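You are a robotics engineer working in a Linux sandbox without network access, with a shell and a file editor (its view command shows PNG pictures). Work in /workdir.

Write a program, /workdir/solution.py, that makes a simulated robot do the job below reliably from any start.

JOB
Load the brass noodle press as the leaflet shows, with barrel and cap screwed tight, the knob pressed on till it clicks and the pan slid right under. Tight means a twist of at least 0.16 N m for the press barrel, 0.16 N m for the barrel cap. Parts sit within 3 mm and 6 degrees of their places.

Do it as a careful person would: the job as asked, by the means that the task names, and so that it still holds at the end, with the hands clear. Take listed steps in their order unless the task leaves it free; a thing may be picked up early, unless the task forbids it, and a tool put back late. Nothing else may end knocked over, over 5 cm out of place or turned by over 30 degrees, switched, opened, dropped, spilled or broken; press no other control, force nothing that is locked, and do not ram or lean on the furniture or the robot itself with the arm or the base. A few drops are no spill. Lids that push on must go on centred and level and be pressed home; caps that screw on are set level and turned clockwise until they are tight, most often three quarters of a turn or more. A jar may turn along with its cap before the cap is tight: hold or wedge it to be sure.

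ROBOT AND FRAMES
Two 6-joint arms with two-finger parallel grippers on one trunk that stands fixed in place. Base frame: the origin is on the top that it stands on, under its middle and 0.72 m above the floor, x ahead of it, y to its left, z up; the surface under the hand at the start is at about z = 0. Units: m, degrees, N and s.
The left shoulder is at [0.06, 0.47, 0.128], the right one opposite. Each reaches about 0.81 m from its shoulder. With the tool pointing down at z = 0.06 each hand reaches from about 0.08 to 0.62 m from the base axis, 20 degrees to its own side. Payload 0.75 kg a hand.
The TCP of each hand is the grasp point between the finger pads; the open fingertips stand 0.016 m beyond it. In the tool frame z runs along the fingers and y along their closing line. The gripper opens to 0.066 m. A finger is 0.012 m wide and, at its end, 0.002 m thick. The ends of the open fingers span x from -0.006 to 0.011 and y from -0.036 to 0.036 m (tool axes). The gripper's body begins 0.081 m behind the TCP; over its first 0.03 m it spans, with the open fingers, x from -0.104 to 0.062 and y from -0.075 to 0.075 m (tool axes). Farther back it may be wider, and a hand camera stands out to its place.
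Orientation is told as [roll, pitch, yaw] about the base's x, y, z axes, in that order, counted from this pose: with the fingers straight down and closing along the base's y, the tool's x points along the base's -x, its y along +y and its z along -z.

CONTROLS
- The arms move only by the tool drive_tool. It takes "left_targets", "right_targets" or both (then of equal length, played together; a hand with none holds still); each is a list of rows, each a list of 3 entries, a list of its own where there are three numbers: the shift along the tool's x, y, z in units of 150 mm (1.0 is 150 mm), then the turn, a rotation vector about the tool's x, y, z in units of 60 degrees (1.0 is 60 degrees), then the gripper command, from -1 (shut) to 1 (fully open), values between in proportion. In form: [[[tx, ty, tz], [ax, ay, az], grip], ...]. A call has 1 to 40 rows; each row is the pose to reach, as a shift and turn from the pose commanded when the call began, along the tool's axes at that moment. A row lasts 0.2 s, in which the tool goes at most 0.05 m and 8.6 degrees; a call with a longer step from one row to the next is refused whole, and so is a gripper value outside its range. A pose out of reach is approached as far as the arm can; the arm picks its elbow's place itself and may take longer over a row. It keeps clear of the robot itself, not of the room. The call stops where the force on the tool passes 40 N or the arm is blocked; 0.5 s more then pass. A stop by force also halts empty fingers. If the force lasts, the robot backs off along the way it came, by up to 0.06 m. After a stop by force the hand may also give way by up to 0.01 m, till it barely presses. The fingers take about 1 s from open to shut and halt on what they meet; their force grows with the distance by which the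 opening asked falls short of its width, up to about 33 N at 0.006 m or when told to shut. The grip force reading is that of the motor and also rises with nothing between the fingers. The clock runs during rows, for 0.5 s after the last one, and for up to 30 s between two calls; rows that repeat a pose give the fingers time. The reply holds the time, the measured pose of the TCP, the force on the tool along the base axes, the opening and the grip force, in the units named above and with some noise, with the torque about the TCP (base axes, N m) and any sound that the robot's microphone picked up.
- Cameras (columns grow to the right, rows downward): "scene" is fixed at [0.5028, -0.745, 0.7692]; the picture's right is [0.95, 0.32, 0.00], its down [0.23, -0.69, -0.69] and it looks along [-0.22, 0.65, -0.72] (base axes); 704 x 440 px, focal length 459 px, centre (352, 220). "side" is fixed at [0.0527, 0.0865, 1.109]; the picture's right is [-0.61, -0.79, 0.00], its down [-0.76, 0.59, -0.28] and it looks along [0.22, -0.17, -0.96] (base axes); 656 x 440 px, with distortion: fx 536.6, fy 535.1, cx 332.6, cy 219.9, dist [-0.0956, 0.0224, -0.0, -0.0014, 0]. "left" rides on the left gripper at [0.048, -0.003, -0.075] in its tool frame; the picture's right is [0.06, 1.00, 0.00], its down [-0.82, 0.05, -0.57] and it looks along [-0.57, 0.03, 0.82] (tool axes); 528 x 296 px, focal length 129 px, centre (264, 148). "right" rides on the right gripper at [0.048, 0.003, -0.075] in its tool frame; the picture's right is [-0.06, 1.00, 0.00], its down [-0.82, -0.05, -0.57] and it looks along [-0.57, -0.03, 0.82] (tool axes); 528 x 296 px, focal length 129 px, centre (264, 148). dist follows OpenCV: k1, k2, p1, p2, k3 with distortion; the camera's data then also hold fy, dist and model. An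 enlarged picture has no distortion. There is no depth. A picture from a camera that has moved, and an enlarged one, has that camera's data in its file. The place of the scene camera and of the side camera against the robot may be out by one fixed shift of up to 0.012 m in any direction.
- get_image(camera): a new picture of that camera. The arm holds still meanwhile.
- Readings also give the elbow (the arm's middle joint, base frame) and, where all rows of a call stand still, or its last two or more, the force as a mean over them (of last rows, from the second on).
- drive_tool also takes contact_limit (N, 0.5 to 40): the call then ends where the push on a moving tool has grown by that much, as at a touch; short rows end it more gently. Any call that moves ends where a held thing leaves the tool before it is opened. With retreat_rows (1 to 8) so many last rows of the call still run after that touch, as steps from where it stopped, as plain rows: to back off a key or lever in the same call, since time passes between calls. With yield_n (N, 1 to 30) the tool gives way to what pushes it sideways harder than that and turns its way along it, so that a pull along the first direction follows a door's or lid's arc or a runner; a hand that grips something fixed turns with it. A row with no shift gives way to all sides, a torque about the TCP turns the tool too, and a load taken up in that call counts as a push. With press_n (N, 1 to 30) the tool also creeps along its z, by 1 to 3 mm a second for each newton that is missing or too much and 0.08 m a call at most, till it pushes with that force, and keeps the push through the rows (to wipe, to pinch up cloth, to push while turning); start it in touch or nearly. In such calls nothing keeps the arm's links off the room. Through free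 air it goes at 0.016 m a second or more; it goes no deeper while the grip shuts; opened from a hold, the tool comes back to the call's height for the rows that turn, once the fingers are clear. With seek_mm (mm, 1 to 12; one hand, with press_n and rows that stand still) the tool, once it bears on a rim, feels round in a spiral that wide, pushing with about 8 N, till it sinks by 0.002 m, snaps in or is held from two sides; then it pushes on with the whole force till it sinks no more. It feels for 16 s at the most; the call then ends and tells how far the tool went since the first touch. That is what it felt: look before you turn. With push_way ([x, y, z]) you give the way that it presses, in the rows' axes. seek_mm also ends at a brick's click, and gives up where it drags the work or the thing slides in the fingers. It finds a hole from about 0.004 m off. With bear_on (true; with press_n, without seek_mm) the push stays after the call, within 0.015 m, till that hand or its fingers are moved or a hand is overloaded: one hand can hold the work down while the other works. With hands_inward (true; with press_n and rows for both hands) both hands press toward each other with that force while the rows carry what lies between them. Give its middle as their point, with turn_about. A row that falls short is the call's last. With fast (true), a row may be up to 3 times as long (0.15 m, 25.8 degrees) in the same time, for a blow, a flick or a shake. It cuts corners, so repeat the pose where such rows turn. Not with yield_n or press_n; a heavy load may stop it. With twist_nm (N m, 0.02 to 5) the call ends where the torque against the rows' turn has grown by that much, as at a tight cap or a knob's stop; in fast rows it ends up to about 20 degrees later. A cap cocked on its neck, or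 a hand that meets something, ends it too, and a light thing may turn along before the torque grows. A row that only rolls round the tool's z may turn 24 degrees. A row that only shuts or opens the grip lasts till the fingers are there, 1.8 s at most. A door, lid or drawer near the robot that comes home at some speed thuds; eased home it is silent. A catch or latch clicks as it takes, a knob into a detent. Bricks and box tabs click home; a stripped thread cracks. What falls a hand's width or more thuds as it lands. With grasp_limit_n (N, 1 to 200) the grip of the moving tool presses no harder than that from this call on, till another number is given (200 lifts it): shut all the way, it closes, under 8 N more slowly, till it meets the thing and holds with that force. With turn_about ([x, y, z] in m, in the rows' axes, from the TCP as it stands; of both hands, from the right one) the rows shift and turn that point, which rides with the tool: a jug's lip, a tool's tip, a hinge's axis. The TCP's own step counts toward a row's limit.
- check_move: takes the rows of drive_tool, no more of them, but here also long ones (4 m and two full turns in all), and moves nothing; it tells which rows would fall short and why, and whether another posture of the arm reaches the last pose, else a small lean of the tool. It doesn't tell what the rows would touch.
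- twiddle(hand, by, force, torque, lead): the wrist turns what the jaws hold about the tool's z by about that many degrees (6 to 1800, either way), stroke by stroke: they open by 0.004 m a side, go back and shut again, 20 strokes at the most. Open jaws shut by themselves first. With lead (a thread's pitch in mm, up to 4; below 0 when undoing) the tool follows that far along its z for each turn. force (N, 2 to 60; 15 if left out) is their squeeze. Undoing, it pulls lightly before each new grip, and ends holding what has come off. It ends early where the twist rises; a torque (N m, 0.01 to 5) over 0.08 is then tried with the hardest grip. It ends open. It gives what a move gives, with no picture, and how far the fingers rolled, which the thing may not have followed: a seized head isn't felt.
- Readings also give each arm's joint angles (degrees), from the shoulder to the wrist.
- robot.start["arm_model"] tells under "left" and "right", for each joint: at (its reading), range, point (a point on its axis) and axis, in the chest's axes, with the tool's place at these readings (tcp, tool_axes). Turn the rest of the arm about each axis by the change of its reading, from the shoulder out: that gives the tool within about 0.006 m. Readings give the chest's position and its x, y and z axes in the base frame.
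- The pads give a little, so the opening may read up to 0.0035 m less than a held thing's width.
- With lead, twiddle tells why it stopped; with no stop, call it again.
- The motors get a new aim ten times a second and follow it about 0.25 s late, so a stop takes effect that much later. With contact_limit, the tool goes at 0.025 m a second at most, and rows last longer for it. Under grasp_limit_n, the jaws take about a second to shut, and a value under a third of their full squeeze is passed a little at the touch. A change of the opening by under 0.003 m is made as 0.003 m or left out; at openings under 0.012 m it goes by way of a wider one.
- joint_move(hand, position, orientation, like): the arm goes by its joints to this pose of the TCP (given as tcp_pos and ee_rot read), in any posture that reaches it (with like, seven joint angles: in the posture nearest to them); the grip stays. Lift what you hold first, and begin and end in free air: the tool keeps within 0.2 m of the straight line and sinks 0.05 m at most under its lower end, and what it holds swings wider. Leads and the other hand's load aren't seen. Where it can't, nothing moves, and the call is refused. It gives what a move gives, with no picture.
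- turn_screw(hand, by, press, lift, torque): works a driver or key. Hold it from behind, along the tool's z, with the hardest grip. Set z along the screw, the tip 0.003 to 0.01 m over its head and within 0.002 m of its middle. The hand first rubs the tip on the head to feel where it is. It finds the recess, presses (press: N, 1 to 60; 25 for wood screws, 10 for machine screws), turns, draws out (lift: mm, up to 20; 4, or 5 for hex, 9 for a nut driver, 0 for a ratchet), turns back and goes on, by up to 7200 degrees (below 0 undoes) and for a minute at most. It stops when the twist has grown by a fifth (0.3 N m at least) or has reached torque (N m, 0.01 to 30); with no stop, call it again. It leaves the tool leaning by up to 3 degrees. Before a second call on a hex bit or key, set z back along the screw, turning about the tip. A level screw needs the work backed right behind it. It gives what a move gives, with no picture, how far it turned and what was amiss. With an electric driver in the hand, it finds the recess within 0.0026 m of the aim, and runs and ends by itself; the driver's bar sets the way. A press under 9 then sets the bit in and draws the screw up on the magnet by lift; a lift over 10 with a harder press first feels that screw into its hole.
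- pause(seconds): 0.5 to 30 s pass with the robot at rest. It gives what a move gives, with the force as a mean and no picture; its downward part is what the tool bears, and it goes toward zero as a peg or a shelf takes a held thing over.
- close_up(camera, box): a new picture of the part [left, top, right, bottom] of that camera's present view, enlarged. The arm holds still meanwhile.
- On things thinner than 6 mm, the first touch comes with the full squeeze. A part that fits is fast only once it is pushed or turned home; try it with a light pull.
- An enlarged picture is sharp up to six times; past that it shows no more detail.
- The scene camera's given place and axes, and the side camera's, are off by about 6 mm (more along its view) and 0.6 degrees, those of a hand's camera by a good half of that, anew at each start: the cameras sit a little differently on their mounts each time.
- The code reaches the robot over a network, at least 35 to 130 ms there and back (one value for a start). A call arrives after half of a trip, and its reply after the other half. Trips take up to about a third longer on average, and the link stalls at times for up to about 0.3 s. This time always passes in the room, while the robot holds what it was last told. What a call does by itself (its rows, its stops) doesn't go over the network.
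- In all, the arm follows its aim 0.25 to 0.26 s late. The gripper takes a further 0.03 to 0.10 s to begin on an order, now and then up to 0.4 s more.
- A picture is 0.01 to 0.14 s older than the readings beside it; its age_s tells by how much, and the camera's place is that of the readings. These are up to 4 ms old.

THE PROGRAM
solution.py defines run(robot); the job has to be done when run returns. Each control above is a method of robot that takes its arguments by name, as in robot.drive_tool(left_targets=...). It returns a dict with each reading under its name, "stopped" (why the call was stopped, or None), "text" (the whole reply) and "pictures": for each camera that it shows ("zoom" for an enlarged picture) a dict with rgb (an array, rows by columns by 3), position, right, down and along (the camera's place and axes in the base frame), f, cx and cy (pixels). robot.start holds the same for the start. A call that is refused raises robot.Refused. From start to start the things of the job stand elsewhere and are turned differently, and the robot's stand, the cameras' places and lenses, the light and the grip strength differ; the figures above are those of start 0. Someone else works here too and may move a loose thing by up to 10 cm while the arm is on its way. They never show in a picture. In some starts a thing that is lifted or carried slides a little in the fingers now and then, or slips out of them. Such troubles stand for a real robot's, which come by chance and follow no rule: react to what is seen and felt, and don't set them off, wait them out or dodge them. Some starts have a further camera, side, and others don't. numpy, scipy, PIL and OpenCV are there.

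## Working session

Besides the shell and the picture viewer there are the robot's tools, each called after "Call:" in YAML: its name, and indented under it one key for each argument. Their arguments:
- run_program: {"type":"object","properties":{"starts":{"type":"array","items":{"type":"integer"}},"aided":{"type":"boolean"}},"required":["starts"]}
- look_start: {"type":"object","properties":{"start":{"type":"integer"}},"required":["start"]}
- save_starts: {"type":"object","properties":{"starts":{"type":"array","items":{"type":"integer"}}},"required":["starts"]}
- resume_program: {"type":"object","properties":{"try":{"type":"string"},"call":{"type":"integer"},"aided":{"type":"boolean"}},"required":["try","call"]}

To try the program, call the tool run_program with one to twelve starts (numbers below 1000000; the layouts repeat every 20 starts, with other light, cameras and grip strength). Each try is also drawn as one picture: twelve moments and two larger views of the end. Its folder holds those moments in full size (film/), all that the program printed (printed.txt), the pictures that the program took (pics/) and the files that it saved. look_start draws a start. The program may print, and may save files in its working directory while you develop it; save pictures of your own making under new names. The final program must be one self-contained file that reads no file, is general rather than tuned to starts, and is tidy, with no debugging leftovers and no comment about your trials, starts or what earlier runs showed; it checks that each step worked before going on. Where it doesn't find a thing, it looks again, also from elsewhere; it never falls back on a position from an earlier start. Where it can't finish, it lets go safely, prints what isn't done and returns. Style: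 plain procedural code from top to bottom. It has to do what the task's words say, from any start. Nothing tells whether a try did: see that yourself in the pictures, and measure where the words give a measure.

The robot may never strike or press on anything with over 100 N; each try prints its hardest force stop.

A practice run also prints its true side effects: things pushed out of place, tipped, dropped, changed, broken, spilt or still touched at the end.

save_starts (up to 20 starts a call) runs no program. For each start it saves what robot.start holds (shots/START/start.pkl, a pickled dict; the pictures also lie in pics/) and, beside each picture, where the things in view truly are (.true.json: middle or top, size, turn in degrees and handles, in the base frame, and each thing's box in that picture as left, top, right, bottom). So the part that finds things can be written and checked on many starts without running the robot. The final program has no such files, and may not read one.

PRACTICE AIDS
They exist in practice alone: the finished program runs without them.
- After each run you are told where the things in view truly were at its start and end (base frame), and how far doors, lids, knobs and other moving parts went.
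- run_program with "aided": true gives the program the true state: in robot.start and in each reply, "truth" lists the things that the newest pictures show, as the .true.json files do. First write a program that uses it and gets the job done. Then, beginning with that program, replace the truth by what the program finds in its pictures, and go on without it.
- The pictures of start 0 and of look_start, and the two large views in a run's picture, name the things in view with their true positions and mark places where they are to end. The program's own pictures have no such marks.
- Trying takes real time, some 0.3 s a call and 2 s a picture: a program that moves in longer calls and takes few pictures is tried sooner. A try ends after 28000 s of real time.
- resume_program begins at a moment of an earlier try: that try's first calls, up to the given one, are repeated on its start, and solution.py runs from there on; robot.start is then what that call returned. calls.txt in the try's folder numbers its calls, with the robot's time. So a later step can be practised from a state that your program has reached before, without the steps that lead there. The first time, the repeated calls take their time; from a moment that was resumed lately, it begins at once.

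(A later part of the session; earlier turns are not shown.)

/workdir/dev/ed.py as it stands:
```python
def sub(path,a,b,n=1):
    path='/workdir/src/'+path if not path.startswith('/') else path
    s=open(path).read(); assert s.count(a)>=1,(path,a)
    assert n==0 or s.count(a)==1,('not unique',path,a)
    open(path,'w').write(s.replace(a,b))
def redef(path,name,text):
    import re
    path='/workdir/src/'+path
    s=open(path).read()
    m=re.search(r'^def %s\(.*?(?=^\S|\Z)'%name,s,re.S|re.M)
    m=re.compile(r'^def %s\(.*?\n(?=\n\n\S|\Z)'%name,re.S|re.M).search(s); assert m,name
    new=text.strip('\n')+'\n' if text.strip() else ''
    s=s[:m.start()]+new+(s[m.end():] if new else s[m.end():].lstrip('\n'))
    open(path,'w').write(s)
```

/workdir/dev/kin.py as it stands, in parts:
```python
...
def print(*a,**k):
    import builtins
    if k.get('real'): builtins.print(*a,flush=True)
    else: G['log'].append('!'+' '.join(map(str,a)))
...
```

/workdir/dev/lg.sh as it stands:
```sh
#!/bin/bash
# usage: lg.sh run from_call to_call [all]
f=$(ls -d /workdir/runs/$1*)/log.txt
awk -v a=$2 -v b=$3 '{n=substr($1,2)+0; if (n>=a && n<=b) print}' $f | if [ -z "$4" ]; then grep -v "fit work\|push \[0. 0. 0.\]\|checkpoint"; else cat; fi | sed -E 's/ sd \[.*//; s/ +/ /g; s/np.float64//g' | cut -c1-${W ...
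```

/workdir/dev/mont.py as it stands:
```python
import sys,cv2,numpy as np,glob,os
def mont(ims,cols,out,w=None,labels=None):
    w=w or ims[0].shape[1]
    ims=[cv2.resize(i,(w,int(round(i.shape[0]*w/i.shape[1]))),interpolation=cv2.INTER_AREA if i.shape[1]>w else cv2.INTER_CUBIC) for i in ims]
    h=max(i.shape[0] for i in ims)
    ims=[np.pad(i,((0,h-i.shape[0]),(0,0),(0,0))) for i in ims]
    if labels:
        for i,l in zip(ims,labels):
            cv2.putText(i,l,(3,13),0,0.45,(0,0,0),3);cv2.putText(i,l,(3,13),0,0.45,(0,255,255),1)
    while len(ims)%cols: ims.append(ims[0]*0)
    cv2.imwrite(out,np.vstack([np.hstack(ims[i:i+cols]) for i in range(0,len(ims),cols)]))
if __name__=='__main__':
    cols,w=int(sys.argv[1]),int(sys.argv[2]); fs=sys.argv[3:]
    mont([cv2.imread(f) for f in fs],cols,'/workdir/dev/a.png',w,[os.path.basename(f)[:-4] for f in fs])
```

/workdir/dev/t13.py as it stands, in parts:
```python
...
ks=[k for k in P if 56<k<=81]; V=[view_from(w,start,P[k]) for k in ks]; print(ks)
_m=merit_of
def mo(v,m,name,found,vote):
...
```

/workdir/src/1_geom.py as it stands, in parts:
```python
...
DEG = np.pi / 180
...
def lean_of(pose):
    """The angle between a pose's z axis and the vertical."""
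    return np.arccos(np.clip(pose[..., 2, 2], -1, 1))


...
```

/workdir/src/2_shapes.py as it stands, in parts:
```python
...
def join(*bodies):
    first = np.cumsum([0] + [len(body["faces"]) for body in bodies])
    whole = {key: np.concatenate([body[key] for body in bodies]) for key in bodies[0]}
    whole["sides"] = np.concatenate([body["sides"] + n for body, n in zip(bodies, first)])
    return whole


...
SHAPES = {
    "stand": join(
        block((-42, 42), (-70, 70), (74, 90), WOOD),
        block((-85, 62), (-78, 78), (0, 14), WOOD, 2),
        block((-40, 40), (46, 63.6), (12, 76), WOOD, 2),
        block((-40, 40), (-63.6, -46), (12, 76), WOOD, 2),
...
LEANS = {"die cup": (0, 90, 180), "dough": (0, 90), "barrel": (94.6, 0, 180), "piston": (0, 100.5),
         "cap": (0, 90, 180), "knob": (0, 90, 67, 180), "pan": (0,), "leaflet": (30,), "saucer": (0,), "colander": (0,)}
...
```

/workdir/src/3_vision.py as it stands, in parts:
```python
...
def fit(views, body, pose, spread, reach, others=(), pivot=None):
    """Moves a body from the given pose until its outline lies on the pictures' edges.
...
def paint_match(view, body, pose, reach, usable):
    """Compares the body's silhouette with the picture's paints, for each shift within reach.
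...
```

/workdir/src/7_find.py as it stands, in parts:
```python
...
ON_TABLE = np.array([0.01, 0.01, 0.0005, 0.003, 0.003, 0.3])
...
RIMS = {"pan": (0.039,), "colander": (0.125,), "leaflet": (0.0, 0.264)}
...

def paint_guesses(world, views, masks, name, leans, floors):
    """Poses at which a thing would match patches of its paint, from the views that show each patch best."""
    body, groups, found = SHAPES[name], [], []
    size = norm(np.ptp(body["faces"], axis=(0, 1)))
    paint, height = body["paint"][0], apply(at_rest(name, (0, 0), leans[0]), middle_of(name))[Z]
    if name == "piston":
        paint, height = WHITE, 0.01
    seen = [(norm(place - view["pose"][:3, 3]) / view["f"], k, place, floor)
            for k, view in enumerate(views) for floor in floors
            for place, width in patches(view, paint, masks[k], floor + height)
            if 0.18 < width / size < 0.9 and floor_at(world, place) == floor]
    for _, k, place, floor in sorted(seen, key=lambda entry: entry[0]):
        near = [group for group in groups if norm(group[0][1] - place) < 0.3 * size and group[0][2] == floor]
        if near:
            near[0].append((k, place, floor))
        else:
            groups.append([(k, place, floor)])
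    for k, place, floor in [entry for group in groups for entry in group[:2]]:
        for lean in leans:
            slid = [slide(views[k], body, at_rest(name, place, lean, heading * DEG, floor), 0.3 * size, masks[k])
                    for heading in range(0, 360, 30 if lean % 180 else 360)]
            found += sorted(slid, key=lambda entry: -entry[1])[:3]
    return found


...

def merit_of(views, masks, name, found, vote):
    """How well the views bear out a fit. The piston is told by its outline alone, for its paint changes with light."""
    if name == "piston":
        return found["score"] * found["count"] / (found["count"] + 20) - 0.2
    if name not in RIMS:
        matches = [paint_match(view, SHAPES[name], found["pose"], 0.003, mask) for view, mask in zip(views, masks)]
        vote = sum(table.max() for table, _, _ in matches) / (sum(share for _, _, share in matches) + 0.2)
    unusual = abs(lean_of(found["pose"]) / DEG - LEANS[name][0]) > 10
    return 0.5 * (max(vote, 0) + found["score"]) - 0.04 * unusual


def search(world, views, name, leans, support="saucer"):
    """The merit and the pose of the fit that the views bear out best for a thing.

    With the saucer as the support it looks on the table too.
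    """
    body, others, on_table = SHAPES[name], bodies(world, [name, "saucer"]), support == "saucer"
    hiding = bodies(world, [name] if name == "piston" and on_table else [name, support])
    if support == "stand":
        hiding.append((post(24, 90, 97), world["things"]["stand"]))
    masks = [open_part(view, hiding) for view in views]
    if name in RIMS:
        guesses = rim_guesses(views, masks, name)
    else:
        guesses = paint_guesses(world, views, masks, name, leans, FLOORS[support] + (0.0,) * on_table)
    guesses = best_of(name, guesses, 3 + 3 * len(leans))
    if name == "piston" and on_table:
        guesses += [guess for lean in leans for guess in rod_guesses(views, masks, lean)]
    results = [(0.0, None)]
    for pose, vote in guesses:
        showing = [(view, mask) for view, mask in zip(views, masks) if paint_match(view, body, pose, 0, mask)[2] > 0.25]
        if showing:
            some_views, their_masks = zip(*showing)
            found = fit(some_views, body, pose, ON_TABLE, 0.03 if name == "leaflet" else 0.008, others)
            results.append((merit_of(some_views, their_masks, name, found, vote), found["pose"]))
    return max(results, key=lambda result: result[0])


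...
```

View /workdir/dev/a.png

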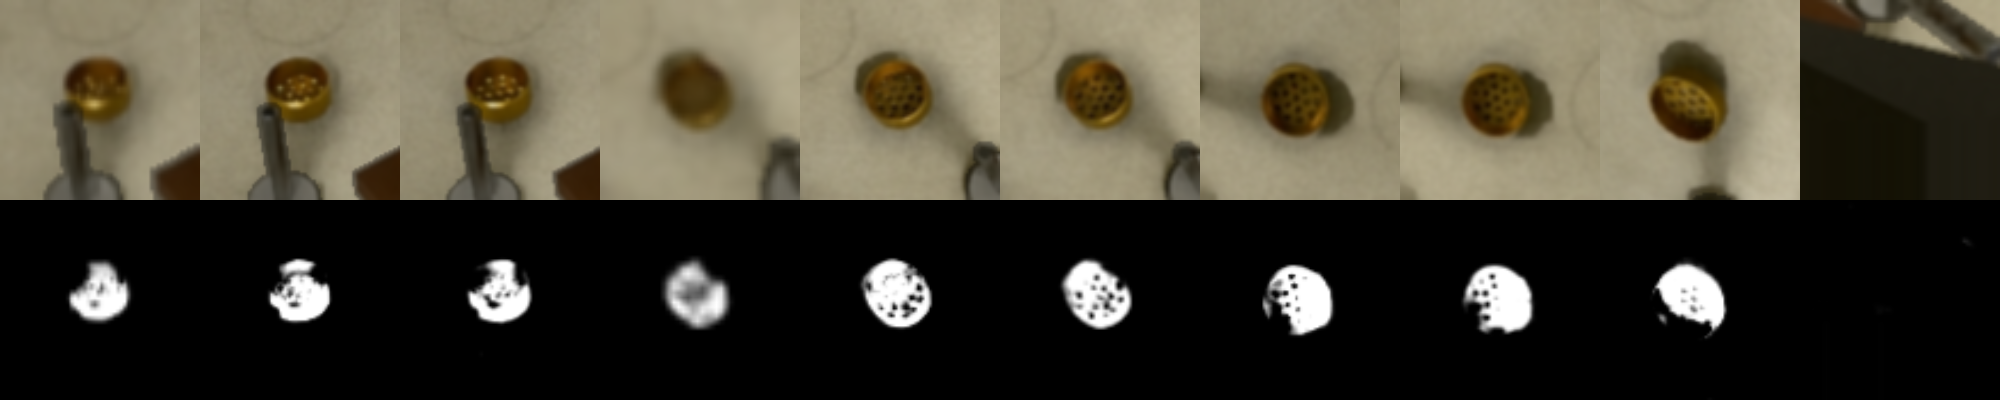

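```bash
cd /workdir/dev && cat > e1.py <<'EOF'
from ed import *
redef('7_find.py','merit_of','''
def merit_of(views, masks, name, found, vote):
    """How well the views bear out a fit. The piston is told by its outline alone, for its paint changes with light."""
    if name == "piston":
        return found["score"] * found["count"] / (found["count"] + 20) - 0.2
    vote = vote if name in RIMS else paint_vote(views, masks, name, found["pose"])
    unusual = abs(lean_of(found["pose"]) / DEG - LEANS[name][0]) > 10
    return 0.5 * (max(vote, 0) + found["score"]) - 0.04 * unusual
''')
sub('7_find.py','''def paint_guesses(''','''def paint_vote(views, masks, name, pose):
    """How well a thing at a pose matches the paints in all views together. One view alone counts for little."""
    matches = [paint_match(view, SHAPES[name], pose, 0.004, mask) for view, mask in zip(views, masks)]
    return sum(table.max() for table, _, _ in matches) / (sum(share for _, _, share in matches) + 0.8)


def paint_guesses(''')
sub('7_find.py','''            found += sorted(slid, key=lambda entry: -entry[1])[:3]
    return found
''','''            found += [pose for pose, match in sorted(slid, key=lambda entry: -entry[1])[:3] if match > 0.05]
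    return [(pose, paint_vote(views, masks, name, pose)) for pose in found]
''')
sub('7_find.py','''        showing = [(view, mask) for view, mask in zip(views, masks) if paint_match(view, body, pose, 0, mask)[2] > 0.25]
        if showing:
            some_views, their_masks = zip(*showing)
            found = fit(some_views, body, pose, ON_TABLE, 0.03 if name == "leaflet" else 0.008, others)
            results.append((merit_of(some_views, their_masks, name, found, vote), found["pose"]))
''','''        showing = [view for view, mask in zip(views, masks) if paint_match(view, body, pose, 0, mask)[2] > 0.25]
        if showing:
            found = fit(showing, body, pose, ON_TABLE, 0.03 if name == "leaflet" else 0.008, others)
            results.append((merit_of(views, masks, name, found, vote), found["pose"]))
''')
EOF
python3 e1.py; time python3 t13.py 2>&1 | tail -16; cd ..; W=220 dev/lg.sh 050_start63 52 183 | grep -v "creep.*in [2-5] " | head -70
```

```text
{'stand': array([184., -52.,  48.]), 'leaflet': array([461., -54., 134.]), 'colander': array([475., 385.,  61.]), 'barrel': array([315.,  54.,  25.]), 'cap': array([  27., -202.,    9.]), 'knob': array([ 143., -243.,   16.]), 'saucer': array([ 93., 248.,   4.]), 'dough': array([ 42., -84.,  23.]), 'pan': array([ 332., -398.,   20.]), 'piston': array([128.,  82.,  45.])}
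[62, 63, 64, 65, 66, 67, 69, 70, 72, 73, 76, 77, 79, 80]
  merit 0.59 score 0.74 vote 0.45 [0.18 0.15 0.01] 0.01960416489153937 14
  merit 0.53 score 0.69 vote 0.45 [0.18 0.15 0.01] 179.99353766166792 14
  merit 0.14 score 0.00 vote 0.36 [ 0.67 -0.09  0.02] 90.0 14
  merit 0.14 score 0.00 vote 0.35 [ 0.67 -0.09  0.02] 90.0 14
  merit 0.12 score 0.00 vote 0.32 [ 0.68 -0.09  0.01] 180.0 14
  merit 0.16 score 0.00 vote 0.32 [ 0.68 -0.09  0.01] 0.0 14
  merit 0.10 score 0.00 vote 0.28 [ 0.44 -0.12  0.02] 90.0 14
  merit 0.10 score 0.00 vote 0.28 [ 0.44 -0.13  0.02] 90.0 14
  merit 0.27 score 0.26 vote 0.28 [0.17 0.14 0.02] 89.96451808351839 14
  merit 0.28 score 0.29 vote 0.28 [0.17 0.14 0.02] 90.0309924988047 14
  merit 0.09 score 0.00 vote 0.26 [ 0.58 -0.07  0.02] 90.0 14
  merit 0.09 score 0.00 vote 0.26 [ 0.58 -0.07  0.02] 90.0 14
saucer 0.5928753471592907
stand 0.0
[52 63s] SURVEY {'leaflet': ([613.0, 55.0, 135.0], 29), 'colander': ([621.0, 535.0, 63.0], 0), 'barrel': ([334.0, 258.0, 26.0], 95), 'cap': ([320.0, -36.0, 9.0], 0), 'die cup': ([442.0, 80.0, 8.0], 0), 'knob': ([124.0, -
[52 63s] ===== die cup cpu 36
[52 63s] PLAN die cup left 19 0.0 None 0.7s
[54 97s] fit die cup 0.72 n97 moved [ 0.54 -1.12 0.06] [-0. -0.09 -0.94]
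[54 97s] fit die cup 0.72 n98 moved [-0.5 -0.57 0.08] [-0.01 -0.08 -0.23]
[54 97s] ENDS die cup lean 0 ['0.47', '0.05'] 
[56 99s] fit die cup 0.82 n98 moved [-0.31 -0.59 0.38] [-0.04 -0.01 0.39]
[62 104s] creep [-0.54 2.64 12.29] -> [-1.03 -0.35 -0.67] rot [-1.11 -0.14 -0.5 ] in 6 elbow 57
[63 104s] fit die cup 0.87 n99 moved [-0.23 0. 0.2 ] [-0.05 0.04 0.81]
[69 108s] fit die cup 0.88 n100 moved [-0.04 -0.25 -0.15] [-0.1 0.09 -1.74]
[74 114s] GRASP die cup left opening 36.6 est [111.65 -19.3 8.85] truth ([0.441, 0.08, 0.009], 0, -133.0) tilt 1
[76 116s] ENDS die cup lean 1 ['0.53', '0.07'] 
[95 131s] creep [ 0.3 0.58 15.27] -> [0.2 0.16 4.43] rot [-1.36 -0.13 0.33] in 8 elbow 85
[117 147s] creep [-0.56 0.93 15.36] -> [ 1.11 -2.48 5.19] rot [-0.05 0.3 0.18] in 9 elbow 94
[125 152s] fit die cup 0.67 n38 moved [-2.22 4.54 3.27] [ 3. 0.82 -0.05]
[125 152s] fit die cup 0.86 n45 moved [-3.92 6.99 0.38] [ 8.58 3.19 -0.15]
[125 152s] ENDS die cup lean 21 ['0.04', '0.05'] 
[125 152s] INSPECT die cup True [-1.91 3.27 92.36] 21.3 truth ([0.329, 0.102, 0.101], 23, -164.0)
[125 152s] PRINT Setback: the die cup does not seem to sit in its place.
[134 165s] fit die cup 0.23 n200 moved [ 3.74 -1.12 -4.91] [ 3.04 -1.65 0.1 ]
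[134 165s] fit die cup 0.23 n200 moved [ 3.74 -1.12 -4.91] [ 3.04 -1.65 0.1 ]
[134 165s] fit die cup 0.37 n137 moved [ 1.27 -1.19 -1.57] [ 4.11 0.54 -0.2 ]
[134 165s] ENDS die cup lean 4 ['0.11', '0.18'] 
[134 165s] INSPECT die cup True [ 1.28 -1.18 95.43] 4.1 truth ([0.329, 0.102, 0.101], 23, -164.0)
[134 165s] PLAN die cup left 19 0.0 None 0.8s
[136 169s] fit die cup 0.77 n31 moved [-1.91 3.8 0.19] [0.08 0.05 0.4 ]
[136 169s] fit die cup 0.07 n92 moved [3.67 0.19 0.04] [-0.05 -0.04 -0.76]
[136 169s] ENDS die cup lean 4 ['0.07', '0.07'] 
[137 171s] RESYNC left [ 0.26 2.25 -1.04 -0.12 0.09 0.61] [ 0.2 -1.4 1.5] at [325.34 98.96 162.07] ['put_in', 'fetch', 'take', 'reach_round', 'travel', 'follow', 'drive', 'drive']
[138 171s] fit die cup 0.80 n31 moved [-0.45 0.55 0.18] [-0.05 -0.05 -1.15]
[143 174s] fit die cup 0.78 n34 moved [-0.78 1.11 0.66] [ 0.07 -0.12 0.22]
[147 177s] fit die cup 0.83 n39 moved [ 0.05 0.42 -0.24] [-0. -0.14 -0.9 ]
[151 181s] GRASP die cup left opening 37.0 est [ -1.81 4.06 104.7 ] truth ([0.329, 0.102, 0.101], 22, -165.0) tilt 6
[152 183s] RESYNC left [-0.01 -2.03 0.8 -0.11 -0.06 -0.25] [-2.8 4.1 -2.5] at [331.47 94.63 157.03] ['put_in', 'fetch', 'take', 'lift', 'go_straight', 'follow', 'drive', 'drive']
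[153 183s] ENDS die cup lean 20 ['0.09', '0.02'] 
[175 199s] creep [-0.31 0.44 15.66] -> [ 0.44 -1.14 1.46] rot [-0.26 0.72 0.24] in 10 elbow 101
[183 204s] fit die cup 0.83 n47 moved [0.71 0.1 0.85] [-1.56 0.74 0.05]
[183 204s] fit die cup 0.85 n47 moved [-0.44 1.42 0.03] [-1.12 -0.3 -0.11]
[183 204s] ENDS die cup lean 2 ['0.37', '0.08'] 
[183 204s] INSPECT die cup True [ 0.71 0.1 90.85] 1.7 truth ([0.331, 0.1, 0.099], 0, -151.0)
[183 204s] DONE die cup truth ([0.331, 0.1, 0.099], 0, -151.0)
[183 204s] ===== dough cpu 55
[183 204s] PLAN dough left 19 0.0 None 0.9s
real	0m8.354s
user	0m10.573s
sys	0m0.215s
```

```bash
cd /workdir; W=200 dev/lg.sh 050_start63 685 824 all| cut -c1-170 | grep -v "fit work" | head -70;  W=200 dev/lg.sh 050_start72 595 741 all | grep -v "fit work"| head -60
```

```text
[690 683s] creep [1.28 0.76 7.98] -> [-0.27 0.27 -0.62] rot [-0.19 0.01 0.18] in 3 elbow 72
[704 693s] creep [-0.39 0.59 14.38] -> [-0.55 -0.69 1.6 ] rot [-0.93 -0.43 -0.09] in 11 elbow 76
[718 708s] push [ 0 0 -14] read [0.6, 0.1, 9.7] None z 248.6
[719 709s] push [ 0 0 -18] read [2.7, -1.7, 15.3] None z 248.0
[720 710s] push [ 0 0 -22] read [0.0, 0.7, 19.0] None z 247.3
[721 711s] push [ 0 0 -26] read [1.6, 0.7, 18.6] None z 236.9
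[721 711s] PRINT Setback: the knob did not click.
[722 712s] push [0. 0. 0.] read [0.5, -2.0, -0.3] None z 237.0
[723 713s] push [0. 0. 0.] read [-1.9, -1.9, -1.6] None z 184.5
[736 735s] creep [-0.63 1.27 20.8 ] -> [ 0.58 -2.83 10.25] rot [-1.17 -0.7 0.19] in 4 elbow 60
[759 768s] SURVEY {'knob': ([203.0, -68.0, 21.0], 90)} stand [330.24 97.67]
[759 768s] PLAN knob right 27 59.99999999999999 None 0.9s
[761 778s] fit knob 0.95 n137 moved [-0.44 1.75 -0.37] [-0.22 -0.03 1.2 ]
[761 778s] fit knob 0.95 n137 moved [-0.22 -0.01 -0.38] [-0.22 -0.03 1.2 ]
[763 781s] fit knob 0.94 n295 moved [-0.04 -1.13 -0.02] [-0.5 -0.04 0.25]
[768 785s] creep [-2.06 0.65 19.32] -> [ 0.87 0.25 -0.1 ] rot [ 0.45 -0.27 -0.21] in 5 elbow 64
[769 785s] fit knob 0.93 n311 moved [-0.1 0.01 -0.02] [-0.18 -0.05 0.08]
[775 790s] creep [ 1. 0.24 33.13] -> [0.33 0.37 0.58] rot [ 0.4 0.15 -0.27] in 6 elbow 66
[776 790s] fit knob 0.76 n327 moved [-0.18 -0.16 -0.62] [-0.06 0.03 0.02]
[780 794s] creep [0.51 0.52 9.23] -> [-0.78 -0.55 -0.52] rot [ 0.42 0.49 -0.32] in 4 elbow 67
[781 796s] GRASP knob right opening 40.3 est [-127.54 -166.3 19.89] truth ([0.202, -0.067, 0.021], 90, -174.0) tilt 31
[790 807s] creep [ 1.03 -0.92 4.81] -> [ 0.17 0.92 -0.42] rot [ 0.09 0.49 -0.03] in 2 elbow 72
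[801 815s] creep [ 0.54 0.82 14.59] -> [ 0.06 -1.49 -1.42] rot [-0.33 -0.13 -0.47] in 8 elbow 74
[815 830s] push [ 0 0 -14] read [6.5, 8.5, 16.1] None z 242.8
[816 831s] <drive_tool> heard: snap keys=['heard']
[816 831s] push [ 0 0 -18] read [8.2, 11.4, 20.9] snap z 241.6
[817 832s] push [0. 0. 0.] read [3.4, 5.6, -3.0] None z 242.0
[820 837s] push [0. 0. 0.] read [-5.5, 3.9, -2.0] None z 185.6
[824 845s] DONE knob truth ([0.33, 0.1, 0.23], 0, 114.0)
[824 845s] checkpoint knob
[824 845s] ===== pan cpu 117
[824 845s] PLAN pan right 17 -14.999999999999998 None 0.3s
[599 605s] creep [-0.62 -0.15 3.63] -> [ 0.81 0.65 -0.31] rot [ 0.1 -0.37 0.23] in 5 elbow 85
[614 616s] creep [ 1.79 -0.39 13.47] -> [ 0.07 -0.9 0.37] rot [ 1.43 0.43 -0.17] in 12 elbow 88
[629 631s] push [ 0 0 -14] read [0.8, -2.8, 14.4] None z 250.0
[630 632s] push [ 0 0 -18] read [-4.2, 4.6, 18.5] None z 246.6
[631 633s] push [ 0 0 -22] read [-1.5, 2.5, 6.1] None z 211.2
[631 633s] PRINT Setback: the knob did not click.
[632 635s] push [0. 0. 0.] read [0.4, -0.7, -0.7] None z 211.0
[633 636s] push [0. 0. 0.] read [3.5, 0.3, 1.9] None z 185.2
[648 660s] creep [-1.37 -0.15 19.15] -> [ 0.29 -1.07 6.57] rot [-0.32 -0.27 -0.06] in 6 elbow 60
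[671 691s] SURVEY {'knob': ([136.0, -83.0, 19.0], 67)} stand [330.35 1.33]
[671 691s] PLAN knob right 24 37.5 None 0.8s
[673 699s] fit knob 0.64 n150 moved [ 0.24 2.53 -1.72] [ 0.51 -0.24 2.08]
[673 699s] fit knob 0.63 n150 moved [ 0.75 0.13 -1.68] [ 0.51 -0.24 2.18]
[675 701s] fit knob 0.75 n255 moved [-1.4 -2.51 0.13] [ 0.76 -0.36 -0.8 ]
[680 706s] creep [ 2.93 2.75 16.31] -> [-0.44 -0.01 0.41] rot [-1.58 1.2 0.54] in 5 elbow 74
[681 706s] fit knob 0.80 n270 moved [ 0.29 0.28 -0.22] [ 1.29 -0.64 0.03]
[688 712s] creep [-0.61 -0.08 35.01] -> [-0.02 -1.18 -1.52] rot [-3.02 1.58 0.67] in 7 elbow 77
[689 712s] fit knob 0.81 n263 moved [-0.04 0.29 0.53] [ 1.2 -0.55 0.18]
[693 715s] creep [ 0.17 -1.29 5.49] -> [ 0.57 0.04 -0.65] rot [-3.65 1.93 0.38] in 4 elbow 77
[694 717s] GRASP knob right opening 40.5 est [-196.4 -82.27 18.3 ] truth ([0.134, -0.083, 0.019], 63, 107.0) tilt 30
[705 729s] creep [-1.1 0.1 4.6] -> [ 0.26 0.36 -1.7 ] rot [-0.1 -0.03 0.25] in 4 elbow 70
[716 737s] creep [ 0.24 -0.07 12.93] -> [ 0.22 0.42 -0.25] rot [ 0.23 -0.38 -0.01] in 8 elbow 73
[731 753s] push [ 0 0 -14] read [1.9, 3.3, 11.2] None z 244.5
[732 754s] push [ 0 0 -18] read [2.0, 5.0, 13.5] None z 244.4
[733 755s] <drive_tool> heard: snap keys=['heard']
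[733 755s] push [ 0 0 -22] read [4.6, 10.0, 19.1] snap z 243.3
[734 756s] push [0. 0. 0.] read [0.6, 1.0, -1.5] None z 243.5
[737 760s] push [0. 0. 0.] read [-4.6, 2.3, -1.3] None z 186.6
[741 769s] DONE knob truth ([0.33, 0.0, 0.23], 0, 82.0)
[741 769s] checkpoint knob
[741 769s] ===== pan cpu 106
[741 769s] PLAN pan right 15 -29.999999999999996 None 0.4s
```

```bash
cd /workdir; W=200 dev/lg.sh 050_start72 565 631 all| cut -c1-170; ls runs/050_start72/ov*; cat > dev/pics.py <<'EOF'
import sys,os
sys.path.insert(0,'/workdir/dev')
import glob
d=glob.glob('/workdir/runs/'+sys.argv[1]+'*')[0]; a,b=int(sys.argv[2]),int(sys.argv[3])
fs=sorted(glob.glob(d+'/pics/*_zoom.png'),key=lambda f:int(os.path.basename(f).split('_')[0]))
calls=[int(l.split()[0]) for l in open(d+'/calls.txt') if 'close_up' in l]
sel=[f for c,f in zip(calls,fs) if a<=c<=b]; print([c for c in calls if a<=c<=b])
os.system('python3 /workdir/dev/mont.py %s %s '%(sys.argv[4] if len(sys.argv)>4 else 3,sys.argv[5] if len(sys.argv)>5 else 520)+' '.join(sel))
EOF
python3 dev/pics.py 050_start72 590 629
```

```text
[565 570s] DONE cap truth ([0.33, 0.0, 0.169], 0, 92.0)
[565 570s] checkpoint cap
[565 570s] ===== knob cpu 86
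[565 570s] PLAN knob left 25 45.0 None 0.8s
[567 576s] fit knob 0.94 n129 moved [-3.59 1.61 -1.1 ] [-0.31 0.03 1.87]
[567 576s] fit knob 0.93 n130 moved [ 0.23 -2.17 -1.09] [-0.32 0.04 1.71]
[569 578s] fit knob 0.95 n222 moved [-1.14 0.67 0.94] [-0.83 0.21 1.38]
[573 581s] creep [ 1.34 -1.83 15.74] -> [ 0.14 1.31 -1.55] rot [ 2.14 0.57 -1.09] in 4 elbow 53
[574 581s] fit knob 0.94 n249 moved [-0.07 0.24 0.24] [-0.24 -0.23 3.22]
[580 586s] creep [ 0.32 0.98 19.35] -> [ 0.28 1.16 -4.12] rot [ 2.45 0.54 -4.48] in 6 elbow 54
[581 586s] fit knob 0.91 n278 moved [ 0.31 -0.17 0.24] [-0.21 -0.16 -3.38]
[586 591s] creep [-0. 1.25 3.63] -> [-0.06 -0.31 -1.09] rot [ 1.8 0.8 -0.9] in 5 elbow 55
[587 592s] GRASP knob left opening 40.4 est [-169.28 -226.77 15.12] truth ([0.165, -0.229, 0.016], 0, 148.0) tilt 45
[589 594s] fit work 0.91 n232 moved [ 0.33 -1.85 0.65] [-0.31 -0.27 -0.12]
[591 599s] fit work 0.82 n102 moved [-0.99 -0.03 0.95] [-0.02 0.2 0.09]
[592 599s] fit work 0.80 n106 moved [-0.72 0.38 1.01] [ 0.05 -0.07 0.02]
[593 599s] fit work 0.65 n110 moved [-0.08 -0.51 -0.59] [ 0.12 -0.08 0.22]
[593 599s] fit work 0.68 n137 moved [-0.09 0.3 -1.69] [0.92 0.72 0.11]
[599 605s] creep [-0.62 -0.15 3.63] -> [ 0.81 0.65 -0.31] rot [ 0.1 -0.37 0.23] in 5 elbow 85
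[600 605s] fit work 0.84 n103 moved [-1.04 -0.13 0.98] [-0.01 0.14 0.15]
[601 605s] fit work 0.80 n84 moved [-0.67 0.37 0.97] [ 0.05 -0.04 0.02]
[602 605s] fit work 0.67 n107 moved [ 0.14 -0.48 -0.59] [ 0.11 -0.03 0.18]
[602 605s] fit work 0.60 n157 moved [ 1.34 -1.84 -0.56] [ 1.83 0.94 -0.04]
[614 616s] creep [ 1.79 -0.39 13.47] -> [ 0.07 -0.9 0.37] rot [ 1.43 0.43 -0.17] in 12 elbow 88
[615 616s] fit work 0.85 n94 moved [-1.01 -0.18 0.63] [0. 0.11 0.15]
[616 616s] fit work 0.80 n57 moved [-0.27 0.02 0.49] [0.05 0.06 0.02]
[617 616s] fit work 0.64 n103 moved [ 0.32 -0.33 -0.38] [0.08 0.04 0.13]
[617 616s] fit work 0.74 n117 moved [-1.86 3.41 1.52] [2.17 1.35 0.13]
[619 621s] fit work 0.75 n116 moved [ 0.81 -0.34 -1.14] [0.1 0.13 0.02]
[622 624s] fit work 0.69 n109 moved [ 1.08 -1.09 -0.77] [0.23 0.02 0.02]
[629 631s] push [ 0 0 -14] read [0.8, -2.8, 14.4] None z 250.0
[630 632s] push [ 0 0 -18] read [-4.2, 4.6, 18.5] None z 246.6
[631 633s] push [ 0 0 -22] read [-1.5, 2.5, 6.1] None z 211.2
[631 633s] PRINT Setback: the knob did not click.
runs/050_start72/ov_001_602_work_60.jpg
runs/050_start72/ov_002_602_work_60.jpg
runs/050_start72/ov_003_602_work_60.jpg
runs/050_start72/ov_004_617_work_74.jpg
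runs/050_start72/ov_005_617_work_74.jpg
runs/050_start72/ov_006_617_work_74.jpg
runs/050_start72/ov_007_622_work_68.jpg
[591, 592, 593, 600, 601, 602, 615, 616, 617, 619, 622]
```

View /workdir/dev/a.png

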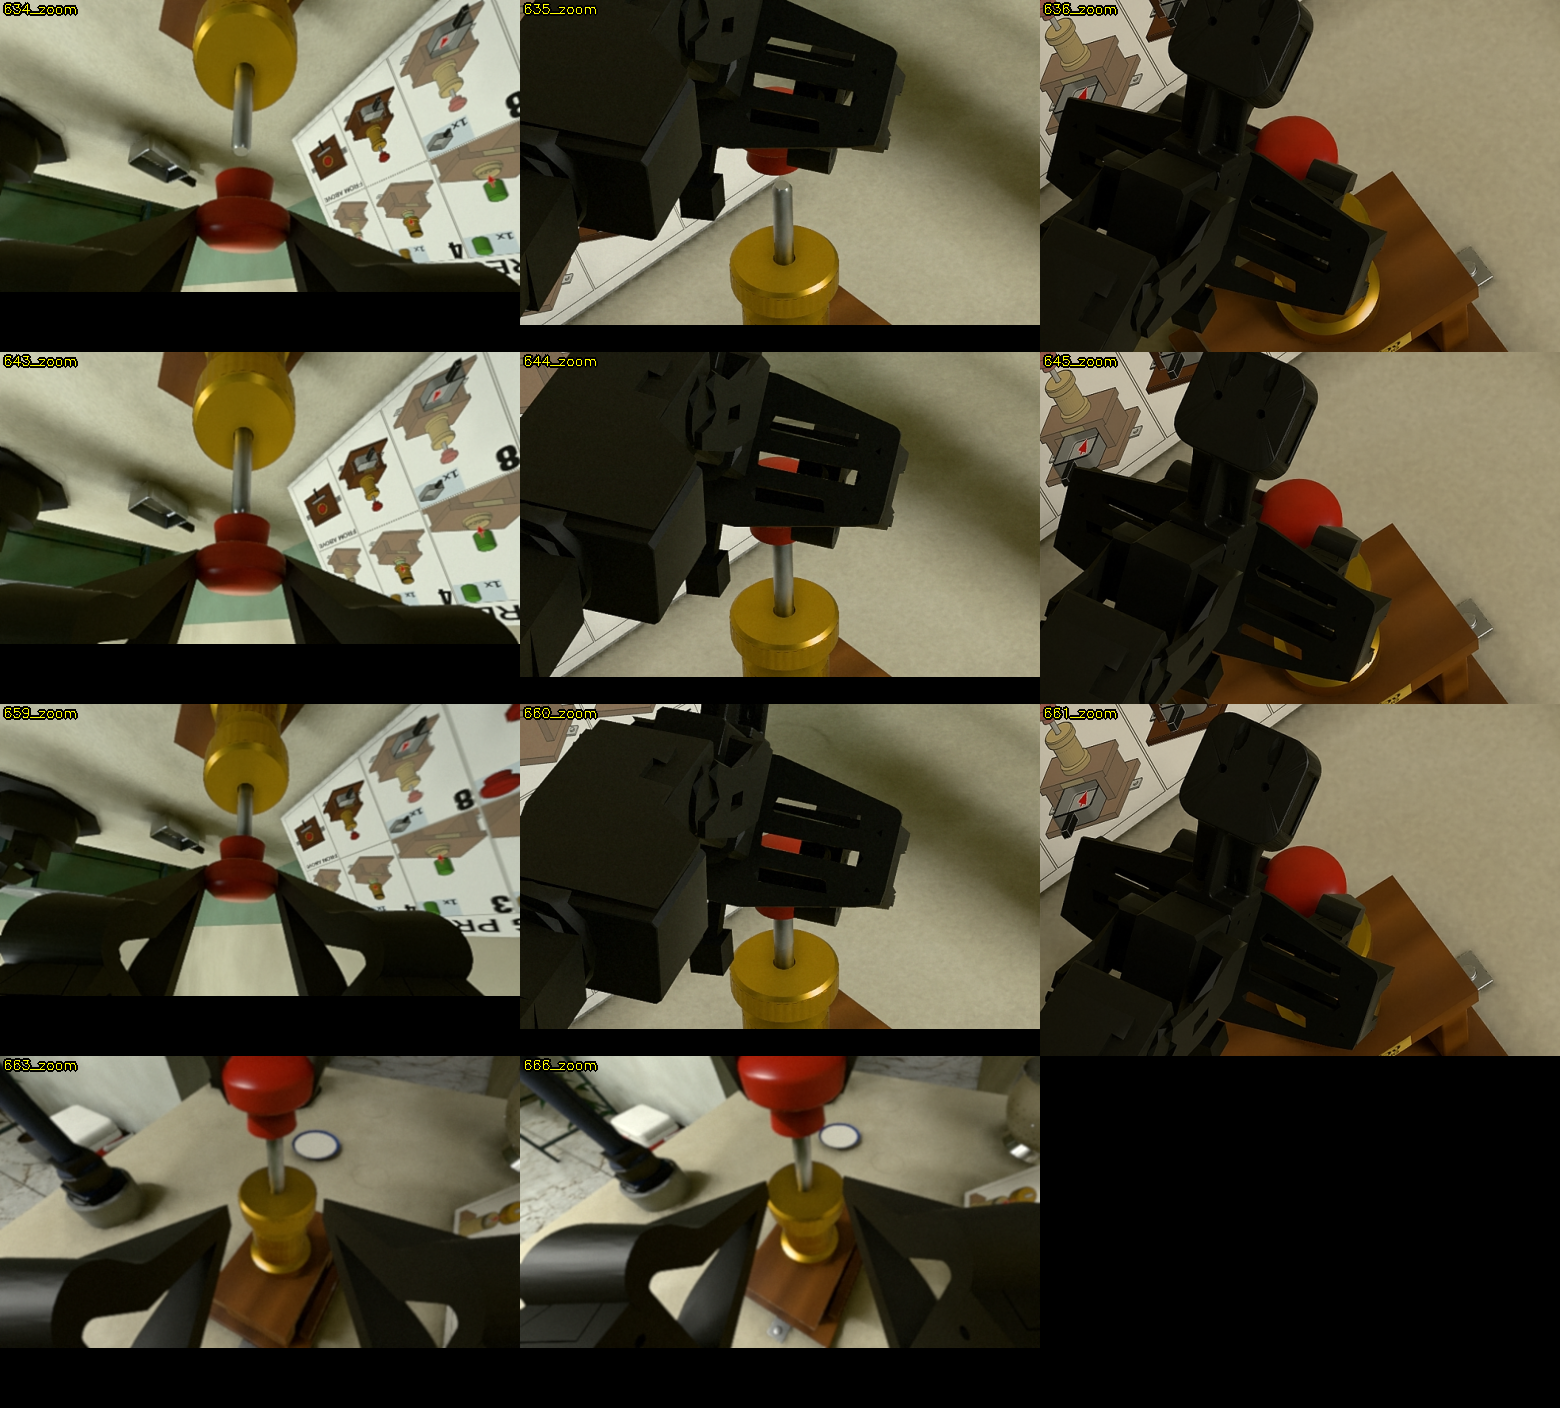

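```bash
cd /workdir; python3 dev/mont.py 2 800 runs/050_start72/ov_00[124578]*.jpg runs/050_start72/pics/666_zoom.png; ls runs/050_start63/ov*
```

```text
runs/050_start63/ov_001_120_work_40.jpg
runs/050_start63/ov_002_120_work_40.jpg
runs/050_start63/ov_003_120_work_40.jpg
runs/050_start63/ov_004_120_work_74.jpg
runs/050_start63/ov_005_120_work_74.jpg
runs/050_start63/ov_006_120_work_74.jpg
runs/050_start63/ov_007_123_work_77.jpg
runs/050_start63/ov_008_125_die_cup_67.jpg
runs/050_start63/ov_009_125_die_cup_67.jpg
runs/050_start63/ov_010_125_die_cup_67.jpg
runs/050_start63/ov_011_125_die_cup_86.jpg
runs/050_start63/ov_012_125_die_cup_86.jpg
runs/050_start63/ov_013_125_die_cup_86.jpg
runs/050_start63/ov_014_693_work_87.jpg
runs/050_start63/ov_015_693_work_87.jpg
runs/050_start63/ov_016_693_work_87.jpg
runs/050_start63/ov_017_707_work_86.jpg
runs/050_start63/ov_018_707_work_86.jpg
runs/050_start63/ov_019_707_work_86.jpg
runs/050_start63/ov_020_714_work_78.jpg
```

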